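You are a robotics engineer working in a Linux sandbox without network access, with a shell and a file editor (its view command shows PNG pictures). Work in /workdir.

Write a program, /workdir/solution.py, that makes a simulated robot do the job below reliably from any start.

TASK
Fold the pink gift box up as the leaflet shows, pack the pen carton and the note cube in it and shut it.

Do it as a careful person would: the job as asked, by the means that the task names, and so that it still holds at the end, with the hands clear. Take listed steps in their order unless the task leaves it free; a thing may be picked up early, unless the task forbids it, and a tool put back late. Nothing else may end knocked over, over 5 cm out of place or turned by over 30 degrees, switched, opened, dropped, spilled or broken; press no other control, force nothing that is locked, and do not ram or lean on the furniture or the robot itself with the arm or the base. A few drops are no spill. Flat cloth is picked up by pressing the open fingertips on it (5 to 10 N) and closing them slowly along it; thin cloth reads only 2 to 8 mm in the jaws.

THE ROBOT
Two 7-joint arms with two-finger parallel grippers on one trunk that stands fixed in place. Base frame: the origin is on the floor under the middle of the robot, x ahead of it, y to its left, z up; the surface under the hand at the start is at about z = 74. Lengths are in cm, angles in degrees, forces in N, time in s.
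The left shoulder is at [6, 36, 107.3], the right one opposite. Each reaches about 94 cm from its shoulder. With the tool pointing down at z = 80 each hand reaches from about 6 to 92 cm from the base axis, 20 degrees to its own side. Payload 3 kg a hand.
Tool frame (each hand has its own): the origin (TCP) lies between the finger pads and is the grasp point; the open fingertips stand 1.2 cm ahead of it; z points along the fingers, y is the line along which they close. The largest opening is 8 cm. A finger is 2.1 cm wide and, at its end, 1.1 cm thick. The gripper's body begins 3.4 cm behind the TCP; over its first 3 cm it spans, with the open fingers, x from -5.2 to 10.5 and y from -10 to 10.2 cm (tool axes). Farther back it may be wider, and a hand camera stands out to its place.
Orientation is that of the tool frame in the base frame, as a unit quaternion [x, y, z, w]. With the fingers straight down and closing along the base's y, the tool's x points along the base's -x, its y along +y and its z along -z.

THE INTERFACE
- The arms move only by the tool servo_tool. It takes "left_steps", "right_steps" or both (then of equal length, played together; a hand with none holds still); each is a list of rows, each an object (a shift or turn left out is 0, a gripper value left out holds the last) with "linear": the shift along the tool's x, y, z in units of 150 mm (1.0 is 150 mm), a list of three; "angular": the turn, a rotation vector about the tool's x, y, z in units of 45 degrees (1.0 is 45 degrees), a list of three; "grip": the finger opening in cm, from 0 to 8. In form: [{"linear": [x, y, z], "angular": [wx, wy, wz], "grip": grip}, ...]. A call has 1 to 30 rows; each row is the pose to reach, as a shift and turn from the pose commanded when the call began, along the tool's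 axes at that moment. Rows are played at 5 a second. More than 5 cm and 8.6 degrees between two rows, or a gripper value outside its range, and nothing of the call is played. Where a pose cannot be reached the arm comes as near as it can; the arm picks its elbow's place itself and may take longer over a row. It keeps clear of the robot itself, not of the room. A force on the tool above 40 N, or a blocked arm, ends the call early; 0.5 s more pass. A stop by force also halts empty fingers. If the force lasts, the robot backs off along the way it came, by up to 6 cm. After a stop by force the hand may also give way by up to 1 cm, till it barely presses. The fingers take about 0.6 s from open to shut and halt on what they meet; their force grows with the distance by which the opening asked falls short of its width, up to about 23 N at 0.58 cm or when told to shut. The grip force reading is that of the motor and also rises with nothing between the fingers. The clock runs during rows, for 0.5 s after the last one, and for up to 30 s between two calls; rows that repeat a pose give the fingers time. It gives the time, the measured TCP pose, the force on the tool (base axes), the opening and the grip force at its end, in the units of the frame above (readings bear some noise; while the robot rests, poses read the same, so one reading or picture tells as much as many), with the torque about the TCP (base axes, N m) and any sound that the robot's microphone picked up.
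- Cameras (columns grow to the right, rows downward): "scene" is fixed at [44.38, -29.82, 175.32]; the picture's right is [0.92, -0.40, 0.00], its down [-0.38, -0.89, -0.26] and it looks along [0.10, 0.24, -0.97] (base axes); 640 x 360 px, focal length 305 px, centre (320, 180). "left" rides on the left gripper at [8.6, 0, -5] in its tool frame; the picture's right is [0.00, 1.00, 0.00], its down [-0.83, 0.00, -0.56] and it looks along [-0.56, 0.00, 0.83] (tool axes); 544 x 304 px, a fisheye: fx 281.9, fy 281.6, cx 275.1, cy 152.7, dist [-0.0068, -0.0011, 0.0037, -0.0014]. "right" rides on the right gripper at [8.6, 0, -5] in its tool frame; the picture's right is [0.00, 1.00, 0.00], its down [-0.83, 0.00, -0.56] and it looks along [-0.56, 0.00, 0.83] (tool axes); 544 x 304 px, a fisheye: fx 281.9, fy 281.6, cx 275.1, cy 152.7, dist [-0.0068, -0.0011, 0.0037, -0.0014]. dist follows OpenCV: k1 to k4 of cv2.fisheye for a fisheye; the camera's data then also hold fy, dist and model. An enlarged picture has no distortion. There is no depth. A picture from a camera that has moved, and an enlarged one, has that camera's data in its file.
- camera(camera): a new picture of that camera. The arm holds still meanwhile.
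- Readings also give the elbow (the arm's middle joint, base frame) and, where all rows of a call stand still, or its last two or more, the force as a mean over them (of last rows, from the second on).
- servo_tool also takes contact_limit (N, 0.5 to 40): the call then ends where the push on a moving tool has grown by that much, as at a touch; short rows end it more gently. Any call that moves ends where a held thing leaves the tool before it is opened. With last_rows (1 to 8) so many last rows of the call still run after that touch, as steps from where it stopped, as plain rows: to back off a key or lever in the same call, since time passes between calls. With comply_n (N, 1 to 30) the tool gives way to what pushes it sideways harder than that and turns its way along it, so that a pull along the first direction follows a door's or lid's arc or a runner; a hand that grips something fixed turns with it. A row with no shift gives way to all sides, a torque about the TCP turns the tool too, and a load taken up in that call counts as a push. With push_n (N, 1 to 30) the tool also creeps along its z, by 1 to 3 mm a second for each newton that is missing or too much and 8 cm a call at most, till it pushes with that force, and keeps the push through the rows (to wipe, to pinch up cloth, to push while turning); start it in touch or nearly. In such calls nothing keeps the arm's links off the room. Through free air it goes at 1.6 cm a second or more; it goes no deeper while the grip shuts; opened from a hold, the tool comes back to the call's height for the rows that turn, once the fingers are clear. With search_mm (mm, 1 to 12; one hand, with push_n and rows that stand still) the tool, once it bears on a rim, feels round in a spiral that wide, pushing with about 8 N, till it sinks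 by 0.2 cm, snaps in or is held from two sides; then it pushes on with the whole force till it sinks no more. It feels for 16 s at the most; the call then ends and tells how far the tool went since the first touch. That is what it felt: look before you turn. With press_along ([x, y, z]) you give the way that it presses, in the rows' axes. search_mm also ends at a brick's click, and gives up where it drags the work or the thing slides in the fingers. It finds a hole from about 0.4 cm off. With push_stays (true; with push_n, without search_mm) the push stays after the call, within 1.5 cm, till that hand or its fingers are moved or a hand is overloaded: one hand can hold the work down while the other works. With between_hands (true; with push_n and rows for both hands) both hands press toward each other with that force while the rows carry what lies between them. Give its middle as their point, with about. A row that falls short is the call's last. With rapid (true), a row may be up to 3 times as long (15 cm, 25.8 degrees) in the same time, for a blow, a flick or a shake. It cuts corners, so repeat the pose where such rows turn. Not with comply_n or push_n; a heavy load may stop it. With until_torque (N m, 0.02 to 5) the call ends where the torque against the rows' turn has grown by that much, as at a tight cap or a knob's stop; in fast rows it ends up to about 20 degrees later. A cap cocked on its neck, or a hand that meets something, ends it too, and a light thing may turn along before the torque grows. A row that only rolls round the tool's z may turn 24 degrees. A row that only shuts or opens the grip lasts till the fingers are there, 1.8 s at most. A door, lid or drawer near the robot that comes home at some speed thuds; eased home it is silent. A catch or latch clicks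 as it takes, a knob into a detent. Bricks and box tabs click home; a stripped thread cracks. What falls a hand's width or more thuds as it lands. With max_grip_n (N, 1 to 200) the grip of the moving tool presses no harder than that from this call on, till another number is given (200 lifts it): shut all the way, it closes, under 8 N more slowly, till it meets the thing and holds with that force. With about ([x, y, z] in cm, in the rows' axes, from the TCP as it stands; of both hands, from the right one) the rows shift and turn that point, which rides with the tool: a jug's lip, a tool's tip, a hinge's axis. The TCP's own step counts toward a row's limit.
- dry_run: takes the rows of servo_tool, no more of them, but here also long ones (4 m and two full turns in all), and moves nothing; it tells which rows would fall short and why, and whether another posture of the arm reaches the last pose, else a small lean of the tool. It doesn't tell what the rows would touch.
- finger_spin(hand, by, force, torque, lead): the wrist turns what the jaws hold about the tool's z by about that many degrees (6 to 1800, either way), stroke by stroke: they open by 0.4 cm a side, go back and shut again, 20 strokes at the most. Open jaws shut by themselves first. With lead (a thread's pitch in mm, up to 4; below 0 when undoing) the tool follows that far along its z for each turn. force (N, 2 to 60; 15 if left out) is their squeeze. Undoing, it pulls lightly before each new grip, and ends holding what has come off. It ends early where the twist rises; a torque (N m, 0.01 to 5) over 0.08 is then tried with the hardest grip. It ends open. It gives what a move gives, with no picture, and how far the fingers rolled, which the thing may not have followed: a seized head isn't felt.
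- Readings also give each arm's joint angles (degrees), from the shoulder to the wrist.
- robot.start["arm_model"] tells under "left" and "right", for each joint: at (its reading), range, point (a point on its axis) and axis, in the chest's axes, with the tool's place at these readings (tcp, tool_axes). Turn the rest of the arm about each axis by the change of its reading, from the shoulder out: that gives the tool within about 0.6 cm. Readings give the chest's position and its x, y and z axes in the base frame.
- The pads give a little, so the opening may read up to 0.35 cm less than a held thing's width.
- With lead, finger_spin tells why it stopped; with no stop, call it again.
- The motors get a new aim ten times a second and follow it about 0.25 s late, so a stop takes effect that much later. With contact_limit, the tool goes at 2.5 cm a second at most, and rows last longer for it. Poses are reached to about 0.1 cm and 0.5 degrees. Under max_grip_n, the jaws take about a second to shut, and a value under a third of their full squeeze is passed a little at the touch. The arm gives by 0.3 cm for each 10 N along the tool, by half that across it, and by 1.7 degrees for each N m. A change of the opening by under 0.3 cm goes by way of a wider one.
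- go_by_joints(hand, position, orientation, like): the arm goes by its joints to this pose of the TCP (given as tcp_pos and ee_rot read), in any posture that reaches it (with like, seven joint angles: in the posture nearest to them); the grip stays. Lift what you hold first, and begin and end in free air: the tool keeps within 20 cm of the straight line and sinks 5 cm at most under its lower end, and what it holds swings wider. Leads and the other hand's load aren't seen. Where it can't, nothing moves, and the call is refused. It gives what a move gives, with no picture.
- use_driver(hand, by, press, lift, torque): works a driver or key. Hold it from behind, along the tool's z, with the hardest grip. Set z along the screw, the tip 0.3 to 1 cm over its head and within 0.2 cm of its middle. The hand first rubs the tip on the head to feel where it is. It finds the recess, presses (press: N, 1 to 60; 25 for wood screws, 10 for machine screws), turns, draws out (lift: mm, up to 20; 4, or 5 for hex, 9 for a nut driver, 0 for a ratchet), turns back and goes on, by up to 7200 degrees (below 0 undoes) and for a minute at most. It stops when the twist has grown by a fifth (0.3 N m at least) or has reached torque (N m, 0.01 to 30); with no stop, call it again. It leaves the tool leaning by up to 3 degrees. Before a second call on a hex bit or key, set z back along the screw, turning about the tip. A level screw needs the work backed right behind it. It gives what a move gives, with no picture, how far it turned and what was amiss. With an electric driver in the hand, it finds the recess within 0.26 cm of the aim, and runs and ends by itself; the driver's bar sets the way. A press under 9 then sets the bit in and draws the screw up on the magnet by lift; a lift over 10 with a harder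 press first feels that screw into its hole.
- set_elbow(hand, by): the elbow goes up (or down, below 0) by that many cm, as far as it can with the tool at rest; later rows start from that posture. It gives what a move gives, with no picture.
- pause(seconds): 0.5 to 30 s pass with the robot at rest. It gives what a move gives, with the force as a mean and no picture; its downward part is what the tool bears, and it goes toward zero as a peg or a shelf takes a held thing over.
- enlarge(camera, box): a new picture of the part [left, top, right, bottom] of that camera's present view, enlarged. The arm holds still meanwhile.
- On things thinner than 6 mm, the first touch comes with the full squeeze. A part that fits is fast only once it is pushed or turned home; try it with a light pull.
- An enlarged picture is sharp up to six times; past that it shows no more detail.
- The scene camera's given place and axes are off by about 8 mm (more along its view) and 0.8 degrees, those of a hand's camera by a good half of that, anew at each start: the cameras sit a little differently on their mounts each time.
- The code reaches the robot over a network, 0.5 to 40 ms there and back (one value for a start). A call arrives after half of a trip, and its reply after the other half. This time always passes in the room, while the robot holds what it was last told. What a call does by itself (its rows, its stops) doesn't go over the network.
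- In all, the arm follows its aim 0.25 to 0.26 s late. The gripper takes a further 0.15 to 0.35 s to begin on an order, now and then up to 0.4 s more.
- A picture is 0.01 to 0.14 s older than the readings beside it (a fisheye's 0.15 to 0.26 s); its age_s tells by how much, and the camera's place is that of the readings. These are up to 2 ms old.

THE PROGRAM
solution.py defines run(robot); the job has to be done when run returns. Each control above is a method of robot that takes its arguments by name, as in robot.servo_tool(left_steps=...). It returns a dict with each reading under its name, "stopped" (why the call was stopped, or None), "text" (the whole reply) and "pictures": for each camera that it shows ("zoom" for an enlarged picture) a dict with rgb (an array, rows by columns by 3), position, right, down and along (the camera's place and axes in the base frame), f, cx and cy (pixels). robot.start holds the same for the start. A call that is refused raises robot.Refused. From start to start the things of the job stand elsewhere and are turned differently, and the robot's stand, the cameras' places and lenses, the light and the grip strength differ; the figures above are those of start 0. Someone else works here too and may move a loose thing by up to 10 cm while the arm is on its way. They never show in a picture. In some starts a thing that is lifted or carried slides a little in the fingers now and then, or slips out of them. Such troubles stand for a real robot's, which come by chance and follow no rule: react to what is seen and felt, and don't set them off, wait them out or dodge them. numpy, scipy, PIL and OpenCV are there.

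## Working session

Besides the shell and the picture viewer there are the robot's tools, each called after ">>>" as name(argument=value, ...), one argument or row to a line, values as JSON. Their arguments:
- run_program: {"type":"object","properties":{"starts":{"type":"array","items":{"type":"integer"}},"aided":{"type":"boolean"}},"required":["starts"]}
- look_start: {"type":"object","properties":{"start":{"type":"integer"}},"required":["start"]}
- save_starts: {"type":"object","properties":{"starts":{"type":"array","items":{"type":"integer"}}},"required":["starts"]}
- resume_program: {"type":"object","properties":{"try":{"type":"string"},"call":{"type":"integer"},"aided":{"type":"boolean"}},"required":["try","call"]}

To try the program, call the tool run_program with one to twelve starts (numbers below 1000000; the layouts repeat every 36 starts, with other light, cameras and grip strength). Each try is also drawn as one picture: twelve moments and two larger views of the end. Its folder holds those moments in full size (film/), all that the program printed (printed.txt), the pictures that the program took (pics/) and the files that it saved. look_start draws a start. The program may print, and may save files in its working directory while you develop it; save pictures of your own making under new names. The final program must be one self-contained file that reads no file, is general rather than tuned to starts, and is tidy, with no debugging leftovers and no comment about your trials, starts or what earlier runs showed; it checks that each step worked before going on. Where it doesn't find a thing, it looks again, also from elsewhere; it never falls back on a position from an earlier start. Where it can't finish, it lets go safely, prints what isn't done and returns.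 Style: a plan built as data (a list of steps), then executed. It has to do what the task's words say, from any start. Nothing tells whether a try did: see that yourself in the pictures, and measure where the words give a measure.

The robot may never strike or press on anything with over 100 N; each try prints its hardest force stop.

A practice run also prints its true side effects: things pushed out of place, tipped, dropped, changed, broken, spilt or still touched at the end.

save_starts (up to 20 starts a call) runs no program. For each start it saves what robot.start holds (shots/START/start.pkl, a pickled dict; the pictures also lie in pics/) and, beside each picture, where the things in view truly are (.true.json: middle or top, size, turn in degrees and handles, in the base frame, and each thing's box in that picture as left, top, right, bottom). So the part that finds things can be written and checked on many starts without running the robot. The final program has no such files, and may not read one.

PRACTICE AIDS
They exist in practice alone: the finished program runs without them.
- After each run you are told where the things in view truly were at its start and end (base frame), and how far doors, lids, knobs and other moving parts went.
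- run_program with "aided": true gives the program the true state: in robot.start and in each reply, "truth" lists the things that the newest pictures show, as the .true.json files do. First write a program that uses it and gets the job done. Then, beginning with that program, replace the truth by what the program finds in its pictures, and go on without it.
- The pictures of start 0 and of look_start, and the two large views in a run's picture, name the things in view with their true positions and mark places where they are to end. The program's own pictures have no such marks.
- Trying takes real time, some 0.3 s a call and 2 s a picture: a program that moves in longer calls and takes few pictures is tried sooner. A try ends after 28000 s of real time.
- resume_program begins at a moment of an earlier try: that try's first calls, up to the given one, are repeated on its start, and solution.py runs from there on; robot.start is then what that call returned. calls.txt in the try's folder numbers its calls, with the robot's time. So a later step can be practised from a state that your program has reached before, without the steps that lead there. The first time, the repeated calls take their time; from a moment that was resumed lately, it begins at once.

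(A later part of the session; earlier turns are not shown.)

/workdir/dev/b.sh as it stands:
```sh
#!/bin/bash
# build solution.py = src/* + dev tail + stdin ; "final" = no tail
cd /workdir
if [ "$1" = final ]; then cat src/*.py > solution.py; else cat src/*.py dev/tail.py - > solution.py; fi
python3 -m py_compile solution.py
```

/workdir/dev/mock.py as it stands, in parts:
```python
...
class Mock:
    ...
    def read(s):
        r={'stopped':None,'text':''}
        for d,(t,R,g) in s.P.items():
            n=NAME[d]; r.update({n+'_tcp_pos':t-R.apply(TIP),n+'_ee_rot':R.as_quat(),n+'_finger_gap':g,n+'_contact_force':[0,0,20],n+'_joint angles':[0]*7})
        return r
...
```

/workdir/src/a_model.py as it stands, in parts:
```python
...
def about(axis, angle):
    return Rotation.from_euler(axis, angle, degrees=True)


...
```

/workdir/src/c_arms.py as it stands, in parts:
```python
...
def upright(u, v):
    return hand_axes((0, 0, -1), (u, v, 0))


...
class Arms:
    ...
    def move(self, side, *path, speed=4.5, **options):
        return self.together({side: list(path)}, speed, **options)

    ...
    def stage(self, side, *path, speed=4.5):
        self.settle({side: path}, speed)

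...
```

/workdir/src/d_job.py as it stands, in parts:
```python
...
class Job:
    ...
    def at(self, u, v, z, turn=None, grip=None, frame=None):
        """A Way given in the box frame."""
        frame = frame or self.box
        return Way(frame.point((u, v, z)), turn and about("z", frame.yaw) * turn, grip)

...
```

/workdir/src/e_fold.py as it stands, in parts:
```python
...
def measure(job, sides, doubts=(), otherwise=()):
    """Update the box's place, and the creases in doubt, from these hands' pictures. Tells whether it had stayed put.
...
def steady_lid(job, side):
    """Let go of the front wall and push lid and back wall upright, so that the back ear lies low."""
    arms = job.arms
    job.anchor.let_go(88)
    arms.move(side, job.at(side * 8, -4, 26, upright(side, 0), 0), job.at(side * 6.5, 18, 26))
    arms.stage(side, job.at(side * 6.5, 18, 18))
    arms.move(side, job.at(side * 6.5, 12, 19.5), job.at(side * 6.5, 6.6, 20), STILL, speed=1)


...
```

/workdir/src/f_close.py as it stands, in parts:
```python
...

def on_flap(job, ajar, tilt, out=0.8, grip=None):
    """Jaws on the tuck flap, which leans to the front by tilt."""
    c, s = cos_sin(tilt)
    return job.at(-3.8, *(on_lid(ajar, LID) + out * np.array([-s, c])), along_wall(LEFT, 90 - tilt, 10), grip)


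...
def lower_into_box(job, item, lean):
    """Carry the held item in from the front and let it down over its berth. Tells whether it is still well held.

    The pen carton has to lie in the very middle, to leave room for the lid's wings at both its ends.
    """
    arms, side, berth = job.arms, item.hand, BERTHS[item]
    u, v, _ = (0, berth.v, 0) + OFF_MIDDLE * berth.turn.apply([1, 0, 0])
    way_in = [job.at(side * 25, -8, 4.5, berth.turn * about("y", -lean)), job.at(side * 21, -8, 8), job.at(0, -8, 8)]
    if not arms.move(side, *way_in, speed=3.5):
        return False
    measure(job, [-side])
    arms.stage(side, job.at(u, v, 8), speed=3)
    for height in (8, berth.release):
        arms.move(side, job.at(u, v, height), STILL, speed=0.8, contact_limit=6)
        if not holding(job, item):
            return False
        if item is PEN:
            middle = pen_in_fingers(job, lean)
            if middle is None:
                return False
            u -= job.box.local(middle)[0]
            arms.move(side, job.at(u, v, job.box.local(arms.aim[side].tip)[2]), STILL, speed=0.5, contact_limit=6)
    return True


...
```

>>> run_program(
  starts=[0,18,3,26],
  aided=true,
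)

```text
start 0: the program ran to its end; ended at 655 s after 317 calls; force stops 0; side effects: none; picture: runs/072_start0/film.png
truly, at the start (base frame, cm): pink gift box middle [61.7, -3.5, 74.1], turned -118.0 degrees; pen carton middle [63.6, 27.4, 74.8], turned -48.0 degrees; pink gift box inside top [62.0, -3.7, 74.3], turned -118.0 degrees; note cube middle [65.5, -44.6, 75.2], turned 3.0 degrees; pink gift box right inner wall middle [52.8, -20.0, 74.1], turned to 0.0 degrees (shut 90.0, open 0.0); pink gift box right wall top middle [54.2, -17.3, 74.1], turned to 0.0 degrees (shut 90.0, open 0.0); pink gift box right outer wall middle [55.7, -14.6, 74.1], turned to -0.0 degrees (shut 90.0, open 0.0); pink gift box right back ear middle [63.4, -18.2, 74.1], turned to 0.0 degrees (shut 90.0, open 0.0); pink gift box right front ear middle [48.4, -10.1, 74.1], turned to -0.0 degrees (shut 90.0, open 0.0); pink gift box right lid wing middle [71.8, -21.1, 74.1], turned to 0.0 degrees (shut 90.0, open 0.0); pink gift box left inner wall middle [70.6, 13.0, 74.1], turned to 0.0 degrees (shut 90.0, open 0.0); pink gift box left wall top middle [69.1, 10.3, 74.1], turned to 0.0 degrees (shut 90.0, open 0.0); pink gift box back wall middle [69.3, -7.6, 74.1], turned to -0.0 degrees (shut 90.0, open 0.0); pink gift box left front ear middle [59.9, 11.2, 74.1], turned to -0.0 degrees (shut 90.0, open 0.0); pink gift box left outer wall middle [67.7, 7.6, 74.1], turned to -0.0 degrees (shut 90.0, open 0.0); pink gift box front wall middle [54.1, 0.6, 74.1], turned to 0.0 degrees (shut 90.0, open 0.0)
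truly, at the end (base frame, cm): pink gift box right wall top middle [55.5, -9.4, 79.7], turned to 80.5 degrees (shut 90.0, open 0.0); pink gift box left wall top middle [55.5, 9.6, 79.7], turned to 80.8 degrees (shut 90.0, open 0.0); pink gift box right outer wall middle [55.5, -9.7, 76.9], turned to 89.6 degrees (shut 90.0, open 0.0); pink gift box left outer wall middle [55.5, 10.0, 76.9], turned to 89.6 degrees (shut 90.0, open 0.0); pink gift box right inner wall middle [55.5, -9.0, 77.1], turned to 98.6 degrees (shut 90.0, open 0.0); pink gift box right lid wing middle [55.4, -8.4, 77.4], turned to 95.2 degrees (shut 90.0, open 0.0); pink gift box left inner wall middle [55.5, 9.3, 77.1], turned to 98.4 degrees (shut 90.0, open 0.0); pink gift box left lid wing middle [55.4, 8.7, 77.4], turned to 93.3 degrees (shut 90.0, open 0.0); pink gift box lid middle [55.5, 0.1, 79.4], turned to 90.9 degrees (shut 90.0, open 0.0); pink gift box front wall middle [49.5, 0.1, 76.9], turned to 89.1 degrees (shut 90.0, open 0.0); pink gift box tuck flap middle [49.8, 0.1, 76.8], turned to 88.6 degrees (shut 90.0, open 0.0); pink gift box back wall middle [61.3, 0.1, 76.9], turned to 91.4 degrees (shut 90.0, open 0.0); crayon box middle [69.1, 58.5, 79.7], turned -84.0 degrees; hook ticket middle [80.6, 50.0, 77.0], turned -90.0 degrees; header sign middle [68.5, -62.5, 78.8], turned 0.0 degrees
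truly, parts that move: pink gift box right inner wall turns from 90 (shut) to 0 (open) degrees: 0 at the start, 0 to 108.1 on the way, 98.6 at the end; pink gift box right wall top turns from 90 (shut) to 0 (open) degrees: 0 at the start, -0.3 to 99.1 on the way, 80.5 at the end; pink gift box right outer wall turns from 90 (shut) to 0 (open) degrees: -0 at the start, -0 to 90.4 on the way, 89.6 at the end; pink gift box right back ear turns from 90 (shut) to 0 (open) degrees: 0 at the start, -4.9 to 134.9 on the way, 89.5 at the end; pink gift box right front ear turns from 90 (shut) to 0 (open) degrees: -0 at the start, -8 to 135.7 on the way, 89.5 at the end; pink gift box right lid wing turns from 90 (shut) to 0 (open) degrees: 0 at the start, 0 to 172 on the way, 95.2 at the end; pink gift box left inner wall turns from 90 (shut) to 0 (open) degrees: 0 at the start, 0 to 110.3 on the way, 98.4 at the end; pink gift box left wall top turns from 90 (shut) to 0 (open) degrees: 0 at the start, -0.1 to 98.8 on the way, 80.8 at the end

start 18: the program ran to its end; ended at 327 s after 161 calls; force stops 0; side effects: desk set left inner is still touched; picture: runs/072_start18/film.png
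truly, at the start (base frame, cm): pink gift box middle [57.4, 25.2, 74.1], turned -55.0 degrees; pen carton middle [60.7, 53.0, 74.8], turned -96.0 degrees; pink gift box inside top [57.7, 25.4, 74.3], turned -55.0 degrees; note cube middle [49.6, -3.5, 75.2], turned -78.0 degrees; pink gift box left inner wall middle [46.5, 40.5, 74.1], turned to 0.0 degrees (shut 90.0, open 0.0); pink gift box right front ear middle [57.4, 10.4, 74.1], turned to -0.0 degrees (shut 90.0, open 0.0); pink gift box left wall top middle [48.3, 38.0, 74.1], turned to 0.0 degrees (shut 90.0, open 0.0); pink gift box left back ear middle [57.3, 40.0, 74.1], turned to 0.0 degrees (shut 90.0, open 0.0); pink gift box left outer wall middle [50.1, 35.5, 74.1], turned to -0.0 degrees (shut 90.0, open 0.0); pink gift box right inner wall middle [68.2, 10.0, 74.1], turned to 0.0 degrees (shut 90.0, open 0.0); pink gift box right wall top middle [66.5, 12.4, 74.1], turned to 0.0 degrees (shut 90.0, open 0.0); pink gift box left lid wing middle [65.2, 44.0, 74.1], turned to 0.0 degrees (shut 90.0, open 0.0); pink gift box right outer wall middle [64.7, 15.0, 74.1], turned to -0.0 degrees (shut 90.0, open 0.0); pink gift box left front ear middle [43.4, 30.1, 74.1], turned to -0.0 degrees (shut 90.0, open 0.0); pink gift box front wall middle [50.3, 20.2, 74.1], turned to 0.0 degrees (shut 90.0, open 0.0); pink gift box back wall middle [64.4, 30.2, 74.1], turned to -0.0 degrees (shut 90.0, open 0.0)
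truly, at the end (base frame, cm): pink gift box middle [50.0, 10.6, 74.1], turned -90.0 degrees; pen carton middle [73.7, 54.3, 74.8], turned -180.0 degrees; pink gift box inside top [50.4, 10.6, 74.3], turned -90.0 degrees; note cube middle [65.5, -18.0, 75.2], turned -90.0 degrees; pink gift box left wall top middle [50.0, 20.3, 79.9], turned to 47.5 degrees (shut 90.0, open 0.0); pink gift box left inner wall middle [50.0, 17.4, 80.6], turned to 34.3 degrees (shut 90.0, open 0.0); pink gift box left outer wall middle [50.0, 20.5, 76.9], turned to 88.7 degrees (shut 90.0, open 0.0); pink gift box left front ear middle [46.6, 20.1, 76.9], turned to 89.4 degrees (shut 90.0, open 0.0); pink gift box left back ear middle [54.6, 19.9, 77.6], turned to 95.1 degrees (shut 90.0, open 0.0); pink gift box right front ear middle [43.9, -1.5, 76.8], turned to -1.0 degrees (shut 90.0, open 0.0); pink gift box front wall middle [44.0, 10.6, 76.9], turned to 86.8 degrees (shut 90.0, open 0.0); pink gift box left lid wing middle [60.3, 21.3, 84.7], turned to 0.8 degrees (shut 90.0, open 0.0); pink gift box back wall middle [57.0, 10.6, 76.7], turned to 67.1 degrees (shut 90.0, open 0.0); pink gift box lid middle [60.2, 10.6, 84.5], turned to 0.6 degrees (shut 90.0, open 0.0); pink gift box right outer wall middle [50.0, -2.0, 74.2], turned to 0.2 degrees (shut 90.0, open 0.0); pink gift box right lid wing middle [60.2, -0.1, 84.7], turned to 0.4 degrees (shut 90.0, open 0.0)
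truly, parts that move: pink gift box left inner wall turns from 90 (shut) to 0 (open) degrees: 0 at the start, 0 to 34.3 on the way, 34.3 at the end; pink gift box right front ear turns from 90 (shut) to 0 (open) degrees: -0 at the start, -10.3 to 1.1 on the way, -1 at the end; pink gift box left wall top turns from 90 (shut) to 0 (open) degrees: 0 at the start, 0 to 47.8 on the way, 47.5 at the end; pink gift box left back ear turns from 90 (shut) to 0 (open) degrees: 0 at the start, -1.1 to 109.6 on the way, 95.1 at the end; pink gift box left outer wall turns from 90 (shut) to 0 (open) degrees: -0 at the start, -0 to 89.8 on the way, 88.7 at the end; pink gift box right inner wall turns from 90 (shut) to 0 (open) degrees: 0 at the start, 0 to 0.3 on the way, 0.2 at the end; pink gift box right wall top turns from 90 (shut) to 0 (open) degrees: 0 at the start, -0.3 to 0 on the way, -0.2 at the end; pink gift box left lid wing turns from 90 (shut) to 0 (open) degrees: 0 at the start, 0 to 0.9 on the way, 0.8 at the end
FAILED hold the back wall upright a pose is out of the arm's reach

start 3: the program ran to its end; ended at 668 s after 320 calls; force stops 0; side effects: none; picture: runs/072_start3/film.png
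truly, at the start (base frame, cm): pink gift box middle [65.2, 25.0, 74.1], turned 176.0 degrees; pen carton middle [59.5, 45.7, 74.8], turned -177.0 degrees; pink gift box inside top [65.2, 24.6, 74.3], turned 176.0 degrees; note cube middle [51.1, -14.9, 75.2], turned 163.0 degrees; pink gift box right front ear middle [53.7, 34.2, 74.1], turned to -0.0 degrees (shut 90.0, open 0.0); pink gift box right inner wall middle [46.5, 26.1, 74.1], turned to -0.0 degrees (shut 90.0, open 0.0); pink gift box right wall top middle [49.5, 25.9, 74.1], turned to -0.0 degrees (shut 90.0, open 0.0); pink gift box right outer wall middle [52.6, 25.7, 74.1], turned to -0.0 degrees (shut 90.0, open 0.0); pink gift box front wall middle [65.7, 33.6, 74.1], turned to 0.0 degrees (shut 90.0, open 0.0); pink gift box right lid wing middle [53.4, 8.4, 74.1], turned to 0.0 degrees (shut 90.0, open 0.0); pink gift box tuck flap middle [63.6, -0.3, 74.1], turned to -0.0 degrees (shut 90.0, open 0.0); pink gift box right back ear middle [52.6, 17.2, 74.1], turned to 0.0 degrees (shut 90.0, open 0.0); pink gift box lid middle [64.1, 7.9, 74.1], turned to -0.0 degrees (shut 90.0, open 0.0); pink gift box back wall middle [64.7, 16.3, 74.1], turned to -0.0 degrees (shut 90.0, open 0.0); pink gift box left lid wing middle [74.8, 7.1, 74.1], turned to 0.0 degrees (shut 90.0, open 0.0); pink gift box left front ear middle [77.8, 32.7, 74.1], turned to -0.0 degrees (shut 90.0, open 0.0)
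truly, at the end (base frame, cm): pink gift box right wall top middle [51.2, -4.2, 79.7], turned to 80.7 degrees (shut 90.0, open 0.0); pink gift box left wall top middle [51.0, 14.8, 79.7], turned to 81.1 degrees (shut 90.0, open 0.0); pink gift box right outer wall middle [51.2, -4.6, 76.9], turned to 89.6 degrees (shut 90.0, open 0.0); pink gift box right inner wall middle [51.2, -3.8, 77.1], turned to 98.4 degrees (shut 90.0, open 0.0); pink gift box right lid wing middle [51.2, -3.2, 77.4], turned to 94.9 degrees (shut 90.0, open 0.0); pink gift box left outer wall middle [51.0, 15.1, 76.9], turned to 89.6 degrees (shut 90.0, open 0.0); pink gift box left inner wall middle [51.0, 14.4, 77.1], turned to 98.1 degrees (shut 90.0, open 0.0); pink gift box left lid wing middle [51.0, 13.9, 77.4], turned to 92.6 degrees (shut 90.0, open 0.0); pink gift box lid middle [51.2, 5.3, 79.4], turned to 91.0 degrees (shut 90.0, open 0.0); header sign middle [63.5, -42.5, 78.8], turned 0.0 degrees; pink gift box front wall middle [45.2, 5.3, 76.9], turned to 89.1 degrees (shut 90.0, open 0.0); pink gift box tuck flap middle [45.5, 5.3, 76.8], turned to 88.6 degrees (shut 90.0, open 0.0); sign holder middle [63.5, -42.5, 75.0], turned -90.0 degrees; small bagged notepad middle [53.5, -54.0, 78.4], turned -90.0 degrees; small bagged notepad middle [57.5, -54.0, 78.4], turned -90.0 degrees; square bagged notepad middle [61.5, -54.0, 79.6], turned -90.0 degrees
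truly, parts that move: pink gift box right front ear turns from 90 (shut) to 0 (open) degrees: -0 at the start, -9.7 to 143.3 on the way, 89.5 at the end; pink gift box right inner wall turns from 90 (shut) to 0 (open) degrees: -0 at the start, -0 to 111.4 on the way, 98.4 at the end; pink gift box right wall top turns from 90 (shut) to 0 (open) degrees: -0 at the start, -0.3 to 99.2 on the way, 80.7 at the end; pink gift box right outer wall turns from 90 (shut) to 0 (open) degrees: -0 at the start, -0 to 90.3 on the way, 89.6 at the end; pink gift box front wall turns from 90 (shut) to 0 (open) degrees: 0 at the start, 0 to 140.8 on the way, 89.1 at the end; pink gift box right lid wing turns from 90 (shut) to 0 (open) degrees: 0 at the start, 0 to 172 on the way, 94.9 at the end; pink gift box tuck flap turns from 90 (shut) to 0 (open) degrees: -0 at the start, -0 to 101.4 on the way, 88.6 at the end; pink gift box right back ear turns from 90 (shut) to 0 (open) degrees: 0 at the start, -4.4 to 138 on the way, 89.5 at the end

start 26: the program ran to its end; ended at 741 s after 358 calls; force stops 0; side effects: none; picture: runs/072_start26/film.png
truly, at the start (base frame, cm): pink gift box middle [59.4, 6.9, 74.1], turned 140.0 degrees; pen carton middle [58.6, 30.9, 74.8], turned -163.0 degrees; pink gift box inside top [59.1, 6.6, 74.3], turned 140.0 degrees; note cube middle [59.0, -22.6, 75.2], turned 39.0 degrees; pink gift box right front ear middle [55.6, 21.2, 74.1], turned to -0.0 degrees (shut 90.0, open 0.0); pink gift box left lid wing middle [56.5, -13.2, 74.1], turned to 0.0 degrees (shut 90.0, open 0.0); pink gift box right inner wall middle [45.1, 18.9, 74.1], turned to 0.0 degrees (shut 90.0, open 0.0); pink gift box right wall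 top middle [47.4, 17.0, 74.1], turned to 0.0 degrees (shut 90.0, open 0.0); pink gift box right outer wall middle [49.7, 15.0, 74.1], turned to -0.0 degrees (shut 90.0, open 0.0); pink gift box lid middle [48.4, -6.2, 74.1], turned to -0.0 degrees (shut 90.0, open 0.0); pink gift box left back ear middle [63.2, -7.4, 74.1], turned to 0.0 degrees (shut 90.0, open 0.0); pink gift box tuck flap middle [43.2, -12.5, 74.1], turned to -0.0 degrees (shut 90.0, open 0.0); pink gift box back wall middle [53.8, 0.3, 74.1], turned to -0.0 degrees (shut 90.0, open 0.0); pink gift box front wall middle [64.9, 13.5, 74.1], turned to 0.0 degrees (shut 90.0, open 0.0); pink gift box left outer wall middle [69.1, -1.2, 74.1], turned to -0.0 degrees (shut 90.0, open 0.0); pink gift box left wall top middle [71.4, -3.2, 74.1], turned to 0.0 degrees (shut 90.0, open 0.0)
truly, at the end (base frame, cm): pink gift box right wall top middle [48.6, -9.6, 79.7], turned to 80.8 degrees (shut 90.0, open 0.0); pink gift box left wall top middle [48.8, 9.4, 79.7], turned to 80.6 degrees (shut 90.0, open 0.0); pink gift box right outer wall middle [48.6, -9.9, 76.9], turned to 89.6 degrees (shut 90.0, open 0.0); pink gift box left outer wall middle [48.8, 9.8, 76.9], turned to 89.6 degrees (shut 90.0, open 0.0); pink gift box right inner wall middle [48.6, -9.2, 77.1], turned to 98.4 degrees (shut 90.0, open 0.0); pink gift box right lid wing middle [48.6, -8.6, 77.4], turned to 95.3 degrees (shut 90.0, open 0.0); pink gift box left lid wing middle [48.7, 8.6, 77.4], turned to 88.9 degrees (shut 90.0, open 0.0); pink gift box left inner wall middle [48.8, 9.0, 77.1], turned to 98.5 degrees (shut 90.0, open 0.0); pink gift box lid middle [48.7, -0.1, 79.4], turned to 90.9 degrees (shut 90.0, open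 0.0); pink gift box front wall middle [42.7, 0.0, 76.9], turned to 89.1 degrees (shut 90.0, open 0.0); pink gift box tuck flap middle [43.0, 0.0, 76.8], turned to 88.6 degrees (shut 90.0, open 0.0); pink gift box back wall middle [54.5, -0.1, 76.9], turned to 91.4 degrees (shut 90.0, open 0.0); header sign middle [58.5, -57.5, 78.8], turned 0.0 degrees; sign holder middle [58.5, -57.5, 75.0], turned -90.0 degrees; hook ticket middle [70.6, 55.0, 77.0], turned -90.0 degrees; crayon box middle [59.1, 63.5, 79.7], turned -84.0 degrees
truly, parts that move: pink gift box right front ear turns from 90 (shut) to 0 (open) degrees: -0 at the start, -8.8 to 138.7 on the way, 89.5 at the end; pink gift box left lid wing turns from 90 (shut) to 0 (open) degrees: 0 at the start, 0 to 172 on the way, 88.9 at the end; pink gift box right inner wall turns from 90 (shut) to 0 (open) degrees: 0 at the start, 0 to 109.9 on the way, 98.4 at the end; pink gift box right wall top turns from 90 (shut) to 0 (open) degrees: 0 at the start, -0.4 to 99.2 on the way, 80.8 at the end; pink gift box right outer wall turns from 90 (shut) to 0 (open) degrees: -0 at the start, -0 to 90.4 on the way, 89.6 at the end; pink gift box lid turns from 90 (shut) to 0 (open) degrees: -0 at the start, -73.1 to 90.9 on the way, 90.9 at the end; pink gift box left back ear turns from 90 (shut) to 0 (open) degrees: 0 at the start, -1.1 to 110 on the way, 89.5 at the end; pink gift box tuck flap turns from 90 (shut) to 0 (open) degrees: -0 at the start, -0 to 101.3 on the way, 88.6 at the end
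```

```bash
cd /workdir; dev/s.sh 4
```

```text
runs/072_start0
== 0 look over the table after call 0 t=0 box(61.7, -3.5, -118.0, 0) 
   places [[57.6, 0.0], [55.2, 0.0], [56.8, 0.0]]
== 4 lift the front wall after call 49 t=74.2 box(57.5, -2.8, -91.0, 0) 
   ['llw=93', 'rlw=95']
30     fit_item [58.8 0.2 -93.1] err [-0.3 0.1 -3.1] share 0.34
== END 317 654.5 box(55.5, 0.1, -90.0, 0) lbe=90 lfe=90 liw=98 llw=93 low=90 lwt=81 rbe=90 rfe=90 riw=99 rlw=95 row=90 rwt=80
runs/072_start18
== 0 look over the table after call 0 t=0 box(57.4, 25.2, -55.0, 0) 
   places [[48.2, 10.5], [47.0, 10.5], [50.0, 10.5]]
== 4 lift the front wall after call 75 t=110.5 box(48.0, 21.1, -89.0, 0) 
== 13 hold the back wall upright after call 157 t=322.2 box(50.1, 10.6, -90.0, 0) bw=67 fw=88 lbe=97 lfe=90 liw=31 llw=1 low=90 lwt=48 rfe=-1
  #158 r(7.1,-6.1,2.7) F[0 1 3] g0.27 
  #159 r(7.1,-6.1,2.6) g3.97 
  #160 r(7.0,-6.2,8.1) g3.97 liw=34
! #161 r(7.3,-5.6,12.2) g0.0 J[ 24  17  20 133   0  23 -47] right hand out of reach, approached as far as the arm can: row 2 (row 2: the arm would meet the other arm; short by 3.1 cm and 2.0 degrees) lbe=95
FAILED 13 hold the back wall upright OutOfReach("a pose is out of the arm's reach") 

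runs/072_start26
== 0 look over the table after call 0 t=0 box(59.4, 6.9, 140.0, 0) 
   places [[47.6, 0.0], [47.0, 0.0], [50.0, 0.0]]
== 4 lift the front wall after call 92 t=153.4 box(48.1, -2.8, -91.0, 0) 
   ['llw=86', 'rlw=95']
29     fit_box [53.5 1.9 -102.9] err [3.6 1.9 -12.9] share 0.22 {}
== END 358 740.9 box(48.7, -0.1, -90.0, 0) bw=91 fw=89 liw=98 llw=89 low=90 lwt=81 l=91 riw=98 rlw=95 row=90 rwt=81 tf=89
runs/072_start3
== 0 look over the table after call 0 t=0 box(65.2, 25.0, 176.0, 0) 
   places [[52.6, 5.5], [50.2, 5.5], [51.8, 5.5]]
== 4 lift the front wall after call 57 t=93.9 box(51.4, 8.6, -92.0, 0) lfe=1
27     fit_box [51.5 5.8 -89.7] err [-0.2 0.5 0.3] share 0.71 {'lid': -31, 'flap': 50}
   ['llw=93', 'rlw=95']
29     fit_box [50.9 4.7 -83.5] err [-0.7 -0.6 6.5] share 0.28 {}
30     fit_item [53.6 5.8 -91.9] err [-0.5 0.2 -1.9] share 0.35
== END 320 668.0 box(51.1, 5.3, -90.0, 0) fw=89 liw=98 llw=93 low=90 lwt=81 l=91 riw=98 rlw=95 row=90 rwt=81 tf=89
```

```bash
cd /workdir; sed -n '/== 26 /,/== 30/p' runs/072_start26/log.txt | cut -c1-150; sed -n '/== 26 /,/== 28/p' runs/072_start0/log.txt | cut -c1-150; cat dev/m2.py | head -40
```

```text
== 26 fold the left wing after call 273 t=573.1 box(49.9, 0.1, -90.0, 1) bw=87 fw=90 lfe=90 liw=99 low=90 lwt=80 l=3 rbe=90 rfe=90 riw=98 row=90 rwt=8
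  #274 l(-22.0,10.1,12.8) g5.5 [rF[-1 -1 6]] 
  #275 l(-18.6,12.3,11.4) g5.5 [rF[1 -1 7]] 
  #276 l(-12.9,12.2,11.3) g5.5 [rF[0 0 5]] 
  #277 l(-7.0,6.1,13.0) g5.53 [rF[2 3 5]] box(50.1, -0.1, -91.0, 3) llw=132 l=-1
  #278 l(-6.9,6.3,13.0) g0.55 [rF[2 1 6]] box(50.0, 0.0, -91.0, 1) bw=84 llw=172 l=4
  #279 l(-16.0,5.0,16.0) g5.01 [rF[2 0 7]] box(50.0, 0.0, -90.0, 2) llw=93
  #280 l(-25.2,-0.1,20.0) g5.01 [rF[1 1 4]] l=2
== 27 fold the tuck flap after call 280 t=592.3 box(50.0, 0.1, -90.0, 2) bw=84 fw=90 lfe=90 liw=99 low=90 lwt=80 l=2 rbe=90 rfe=90 riw=98 row=90 rwt=8
  #281 l(-3.6,6.6,23.7) g5.01 [rF[0 0 5]] 
  #282 l(-3.6,6.6,23.7) g5.01 [rF[2 -1 5]] 
  #283 l(-3.9,6.4,17.8) g5.01 [rF[1 0 5]] box(50.0, 0.1, -90.0, 1) 
  #284 l(-4.0,6.4,17.8) g0.25 [rF[1 0 5]] l=5
  #285 l(-4.0,17.6,8.2) F[1 0 3] g0.25 [rF[0 -1 7]] box(50.0, 0.1, -90.0, 0) fw=88 llw=87 l=-73 tf=96
  #286 l(-4.1,13.2,15.3) g0.25 [rF[0 -1 7]] l=-31 tf=54
  #287 l(-4.1,13.2,15.3) g3.94 [rF[0 -1 7]] tf=50
  #288 l(-24.3,5.9,23.7) g7.94 [rF[0 1 7]] 
    fit_box [50 0.4 -90.1] err [0.1 0.3 -0.1] share 0.66 {'lid': -32, 'flap': 50}
== 28 let go of the box after call 289 t=614.0 box(49.9, 0.1, -90.0, 0) bw=84 fw=88 lbe=90 lfe=90 liw=99 low=90 lwt=80 rbe=90 rfe=90 riw=98 row=90 rwt
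  #290 r(1.9,-6.2,3.4) g0.25 
  #291 r(1.9,-6.2,3.4) g3.98 
  #292 r(2.0,-6.3,8.2) g3.98 
  #293 r(22.0,-12.0,19.9) g3.98 
  #294 l(-27.2,-5.0,23.9) g7.94 r(26.9,-5.1,24.0) g7.98 
    fit_box [49.9 0 -90.1] err [0 0 -0.1] share 0.90 {'back': 84, 'lid': -33}
== 29 pack the pen carton after call 296 t=623.0 box(49.9, 0.0, -90.0, 0) lbe=90 lfe=90 liw=99 llw=86 low=90 lwt=80 rbe=90 rfe=90 riw=98 rlw=95 row=90
  #297 l(-33.6,15.1,12.9) g7.94 
    search_item pen carton [65 33.5 90] err [0 0.1 0] score 0.83
    fit_item [65 33.3 89.7] err [0 -0.1 -0.3] share 0.87
  #299 l(-34.2,15.0,4.7) g7.94 
  #300 l(-34.2,15.0,0.8) g7.94 
  #301 l(-34.1,15.0,0.8) g4.06 
  #302 l(-34.1,15.0,4.4) g4.06 
  #303 l(-0.0,-8.2,8.0) g4.06 
    fit_box [50 -0.1 -90.1] err [0.1 -0.1 -0.1] share 0.54 {}
    search_box [55.2 3 -110.1] err [5.3 3 -20.1]
    fit_box [50 -0.1 -90.1] err [0.1 -0.1 -0.1] share 0.54 {}
    fit_box [53.5 1.9 -102.9] err [3.6 1.9 -12.9] share 0.22 {}
  #306 l(-0.9,-2.4,8.1) g4.06 
  #307 l(-1.0,-2.3,8.0) g4.06 
    pen_in_fingers [-0.11 -2.39 7.92]
  #309 l(-0.9,-2.3,8.0) g4.06 
  #310 l(-0.9,-2.2,4.0) g4.06 TOUCH 
    pen_in_fingers [0.02 -2.27 3.92]
  #312 l(-0.9,-2.2,4.0) g4.06 
  #313 l(-0.9,-2.3,4.0) g4.67 
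  #314 l(-1.0,-2.2,9.1) g4.67 
  #315 l(0.0,-2.6,14.1) g7.94 
  #317 l(-27.2,-8.9,22.1) g7.94 
  #318 l(-27.0,-4.9,23.8) g7.94 r(27.0,-5.1,23.9) g7.98 
    fit_box [49.7 0 -90.4] err [0 0 -0.4] share 0.91 {'back': 84, 'lid': -33}
    fit_item [47.6 0.1 -90.6] err [0 0 -0.6] share 0.96
    packed True
== 30 pack the note cube after call 320 t=661.0 box(49.7, 0.0, -90.0, 0) lbe=90 liw=99 llw=86 low=90 lwt=80 l=-32 rbe=90 riw=98 rlw=95 row=90 rwt=81 t
== 26 fold the left wing after call 231 t=492.9 box(56.8, 0.0, -90.0, 1) bw=87 fw=90 lfe=90 liw=98 low=90 lwt=81 rbe=90 rfe=90 riw=99 row=90 rwt=80
  #232 l(-21.9,10.0,13.0) g5.46 [rF[1 -1 5]] 
  #233 l(-18.5,12.2,11.5) g5.46 [rF[0 -1 5]] 
  #234 l(-13.0,12.3,11.4) g5.46 [rF[-1 -1 6]] 
  #235 l(-6.9,6.1,13.0) g5.49 [rF[0 3 6]] box(57.0, -0.1, -91.0, 3) llw=129 l=-4
  #236 l(-7.0,6.2,13.0) g0.5 [rF[2 0 6]] box(56.9, -0.1, -90.0, 2) llw=172 l=2
  #237 l(-16.1,4.9,16.1) g5.01 [rF[2 1 6]] llw=95
  #238 l(-25.1,-0.2,20.1) g5.01 [rF[2 -1 7]] l=-1
== 27 fold the tuck flap after call 238 t=513.0 box(56.9, 0.0, -90.0, 2) bw=86 fw=90 lfe=90 liw=98 low=90 lwt=81 l=-1 rbe=90 rfe=90 riw=99 row=90 rwt=
  #239 l(-3.9,6.4,23.7) g5.01 [rF[2 -1 7]] 
  #240 l(-3.9,6.5,23.6) g5.01 [rF[0 0 6]] 
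  #241 l(-3.7,6.5,17.8) g5.01 [rF[1 0 6]] box(56.9, 0.0, -90.0, 0) l=1
  #242 l(-3.7,6.5,17.8) g0.27 [rF[0 1 6]] l=3
  #243 l(-3.8,17.7,8.6) F[-1 1 3] g0.27 [rF[0 0 5]] bw=83 fw=88 l=-71 tf=95
  #244 l(-3.8,13.3,15.4) F[2 2 3] g0.27 [rF[0 -1 6]] llw=93 l=-30 tf=53
  #245 l(-3.8,13.3,15.3) g4.05 [rF[0 -1 8]] tf=49
  #246 l(-23.9,5.9,23.9) g8.01 [rF[0 -1 7]] 
    fit_box [56.7 0.4 -89.8] err [-0.2 0.4 0.2] share 0.63 {'lid': -31, 'flap': 49}
== 28 let go of the box after call 247 t=533.5 box(56.9, 0.0, -90.0, 0) bw=84 fw=88 lbe=90 lfe=90 liw=98 low=90 lwt=81 rbe=90 rfe=90 riw=99 row=90 rwt
exec(open('/workdir/dev/mock.py').read())
def fit_box(place,folds,loose,views): return place,folds,1
def fit_item(item,place,views,lift=0): return place,1
Job.look=lambda s,c:None
def axes(t,R):
    a=np.linspace(-10,10,11); z=np.linspace(-8,-26,10)
    return R.apply(np.stack([0*a,a,0*a-8],1))+t, R.apply(np.stack([0*z,0*z,z],1))+t
def handsrep(m,lim=16):
    out={}
    for tag,n,ds,P,box,folds in m.rec:
        A,B=axes(*P[LEFT][:2]),axes(*P[RIGHT][:2])
        d=lambda a,b:np.linalg.norm(a[:,None]-b,axis=-1).min()
        v=(d(np.vstack(A),np.vstack(B)),d(A[1][5:],B[1][5:]))
        if (v[0]<lim or v[1]<21) and v[0]<out.get((n,tag),(99,))[0]: out[n,tag]=(*v,box.local(P[LEFT][0]),box.local(P[RIGHT][0]))
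    for (n,tag),v in out.items(): print(n,tag,'%.1f %.1f'%v[:2],v[2].round(),v[3].round())
if __name__=='__main__':
    m,j=mockjob(); j.folds={}
    play(m,j,PLAN[4:29])
    j.folds.update(back=84,lid=-31); m.tag='shut'; bring_lid_down(j); tuck_flap_in(j); stand_by(j,LEFT,RIGHT)
    handsrep(m)
```

```bash
cd /workdir; python3 - <<'E'
def sub(s,a,b):
    assert s.count(a)==1,(s.count(a),a); return s.replace(a,b)
p='src/e_fold.py'; s=open(p).read()
s=sub(s,'''    arms.move(side, job.at(side * 8, -4, 26, upright(side, 0), 0), job.at(side * 6.5, 18, 26))
''','''    turn = upright(side, 0) * about("y", -10)
    arms.move(side, job.at(side * 14, -8, 14, turn, 0), job.at(side * 14, -4, 26), job.at(side * 10, 18, 26))
''')
open(p,'w').write(s)
p='src/f_close.py'; s=open(p).read()
s=sub(s,'out=0.8, grip','out=1.1, grip')
s=sub(s,'job.at(-3.8, *(on_lid','job.at(-4.5, *(on_lid')
s=sub(s,'90 - tilt, 10)','90 - tilt, 7)')
s=sub(s,'''    way_in = [job.at(side * 25, -8, 4.5, berth.turn * about("y", -lean)), job.at(side * 21, -8, 8), job.at(0, -8, 8)]
    if not arms.move(side, *way_in, speed=3.5):
        return False
    measure(job, [-side])
    arms.stage(side, job.at(u, v, 8), speed=3)
''','''    if not arms.move(side, job.at(side * 25, -8, 4.5, berth.turn * about("y", -lean)), job.at(side * 21, -8, 8), speed=3.5):
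        return False
    measure(job, [-side])
    arms.stage(side, job.at(0, -8, 8), job.at(u, v, 8), speed=3.5)
''')
open(p,'w').write(s)
E
echo "def run(robot): dev(robot,peek=False)" | dev/b.sh
```

```text
(no output)
```

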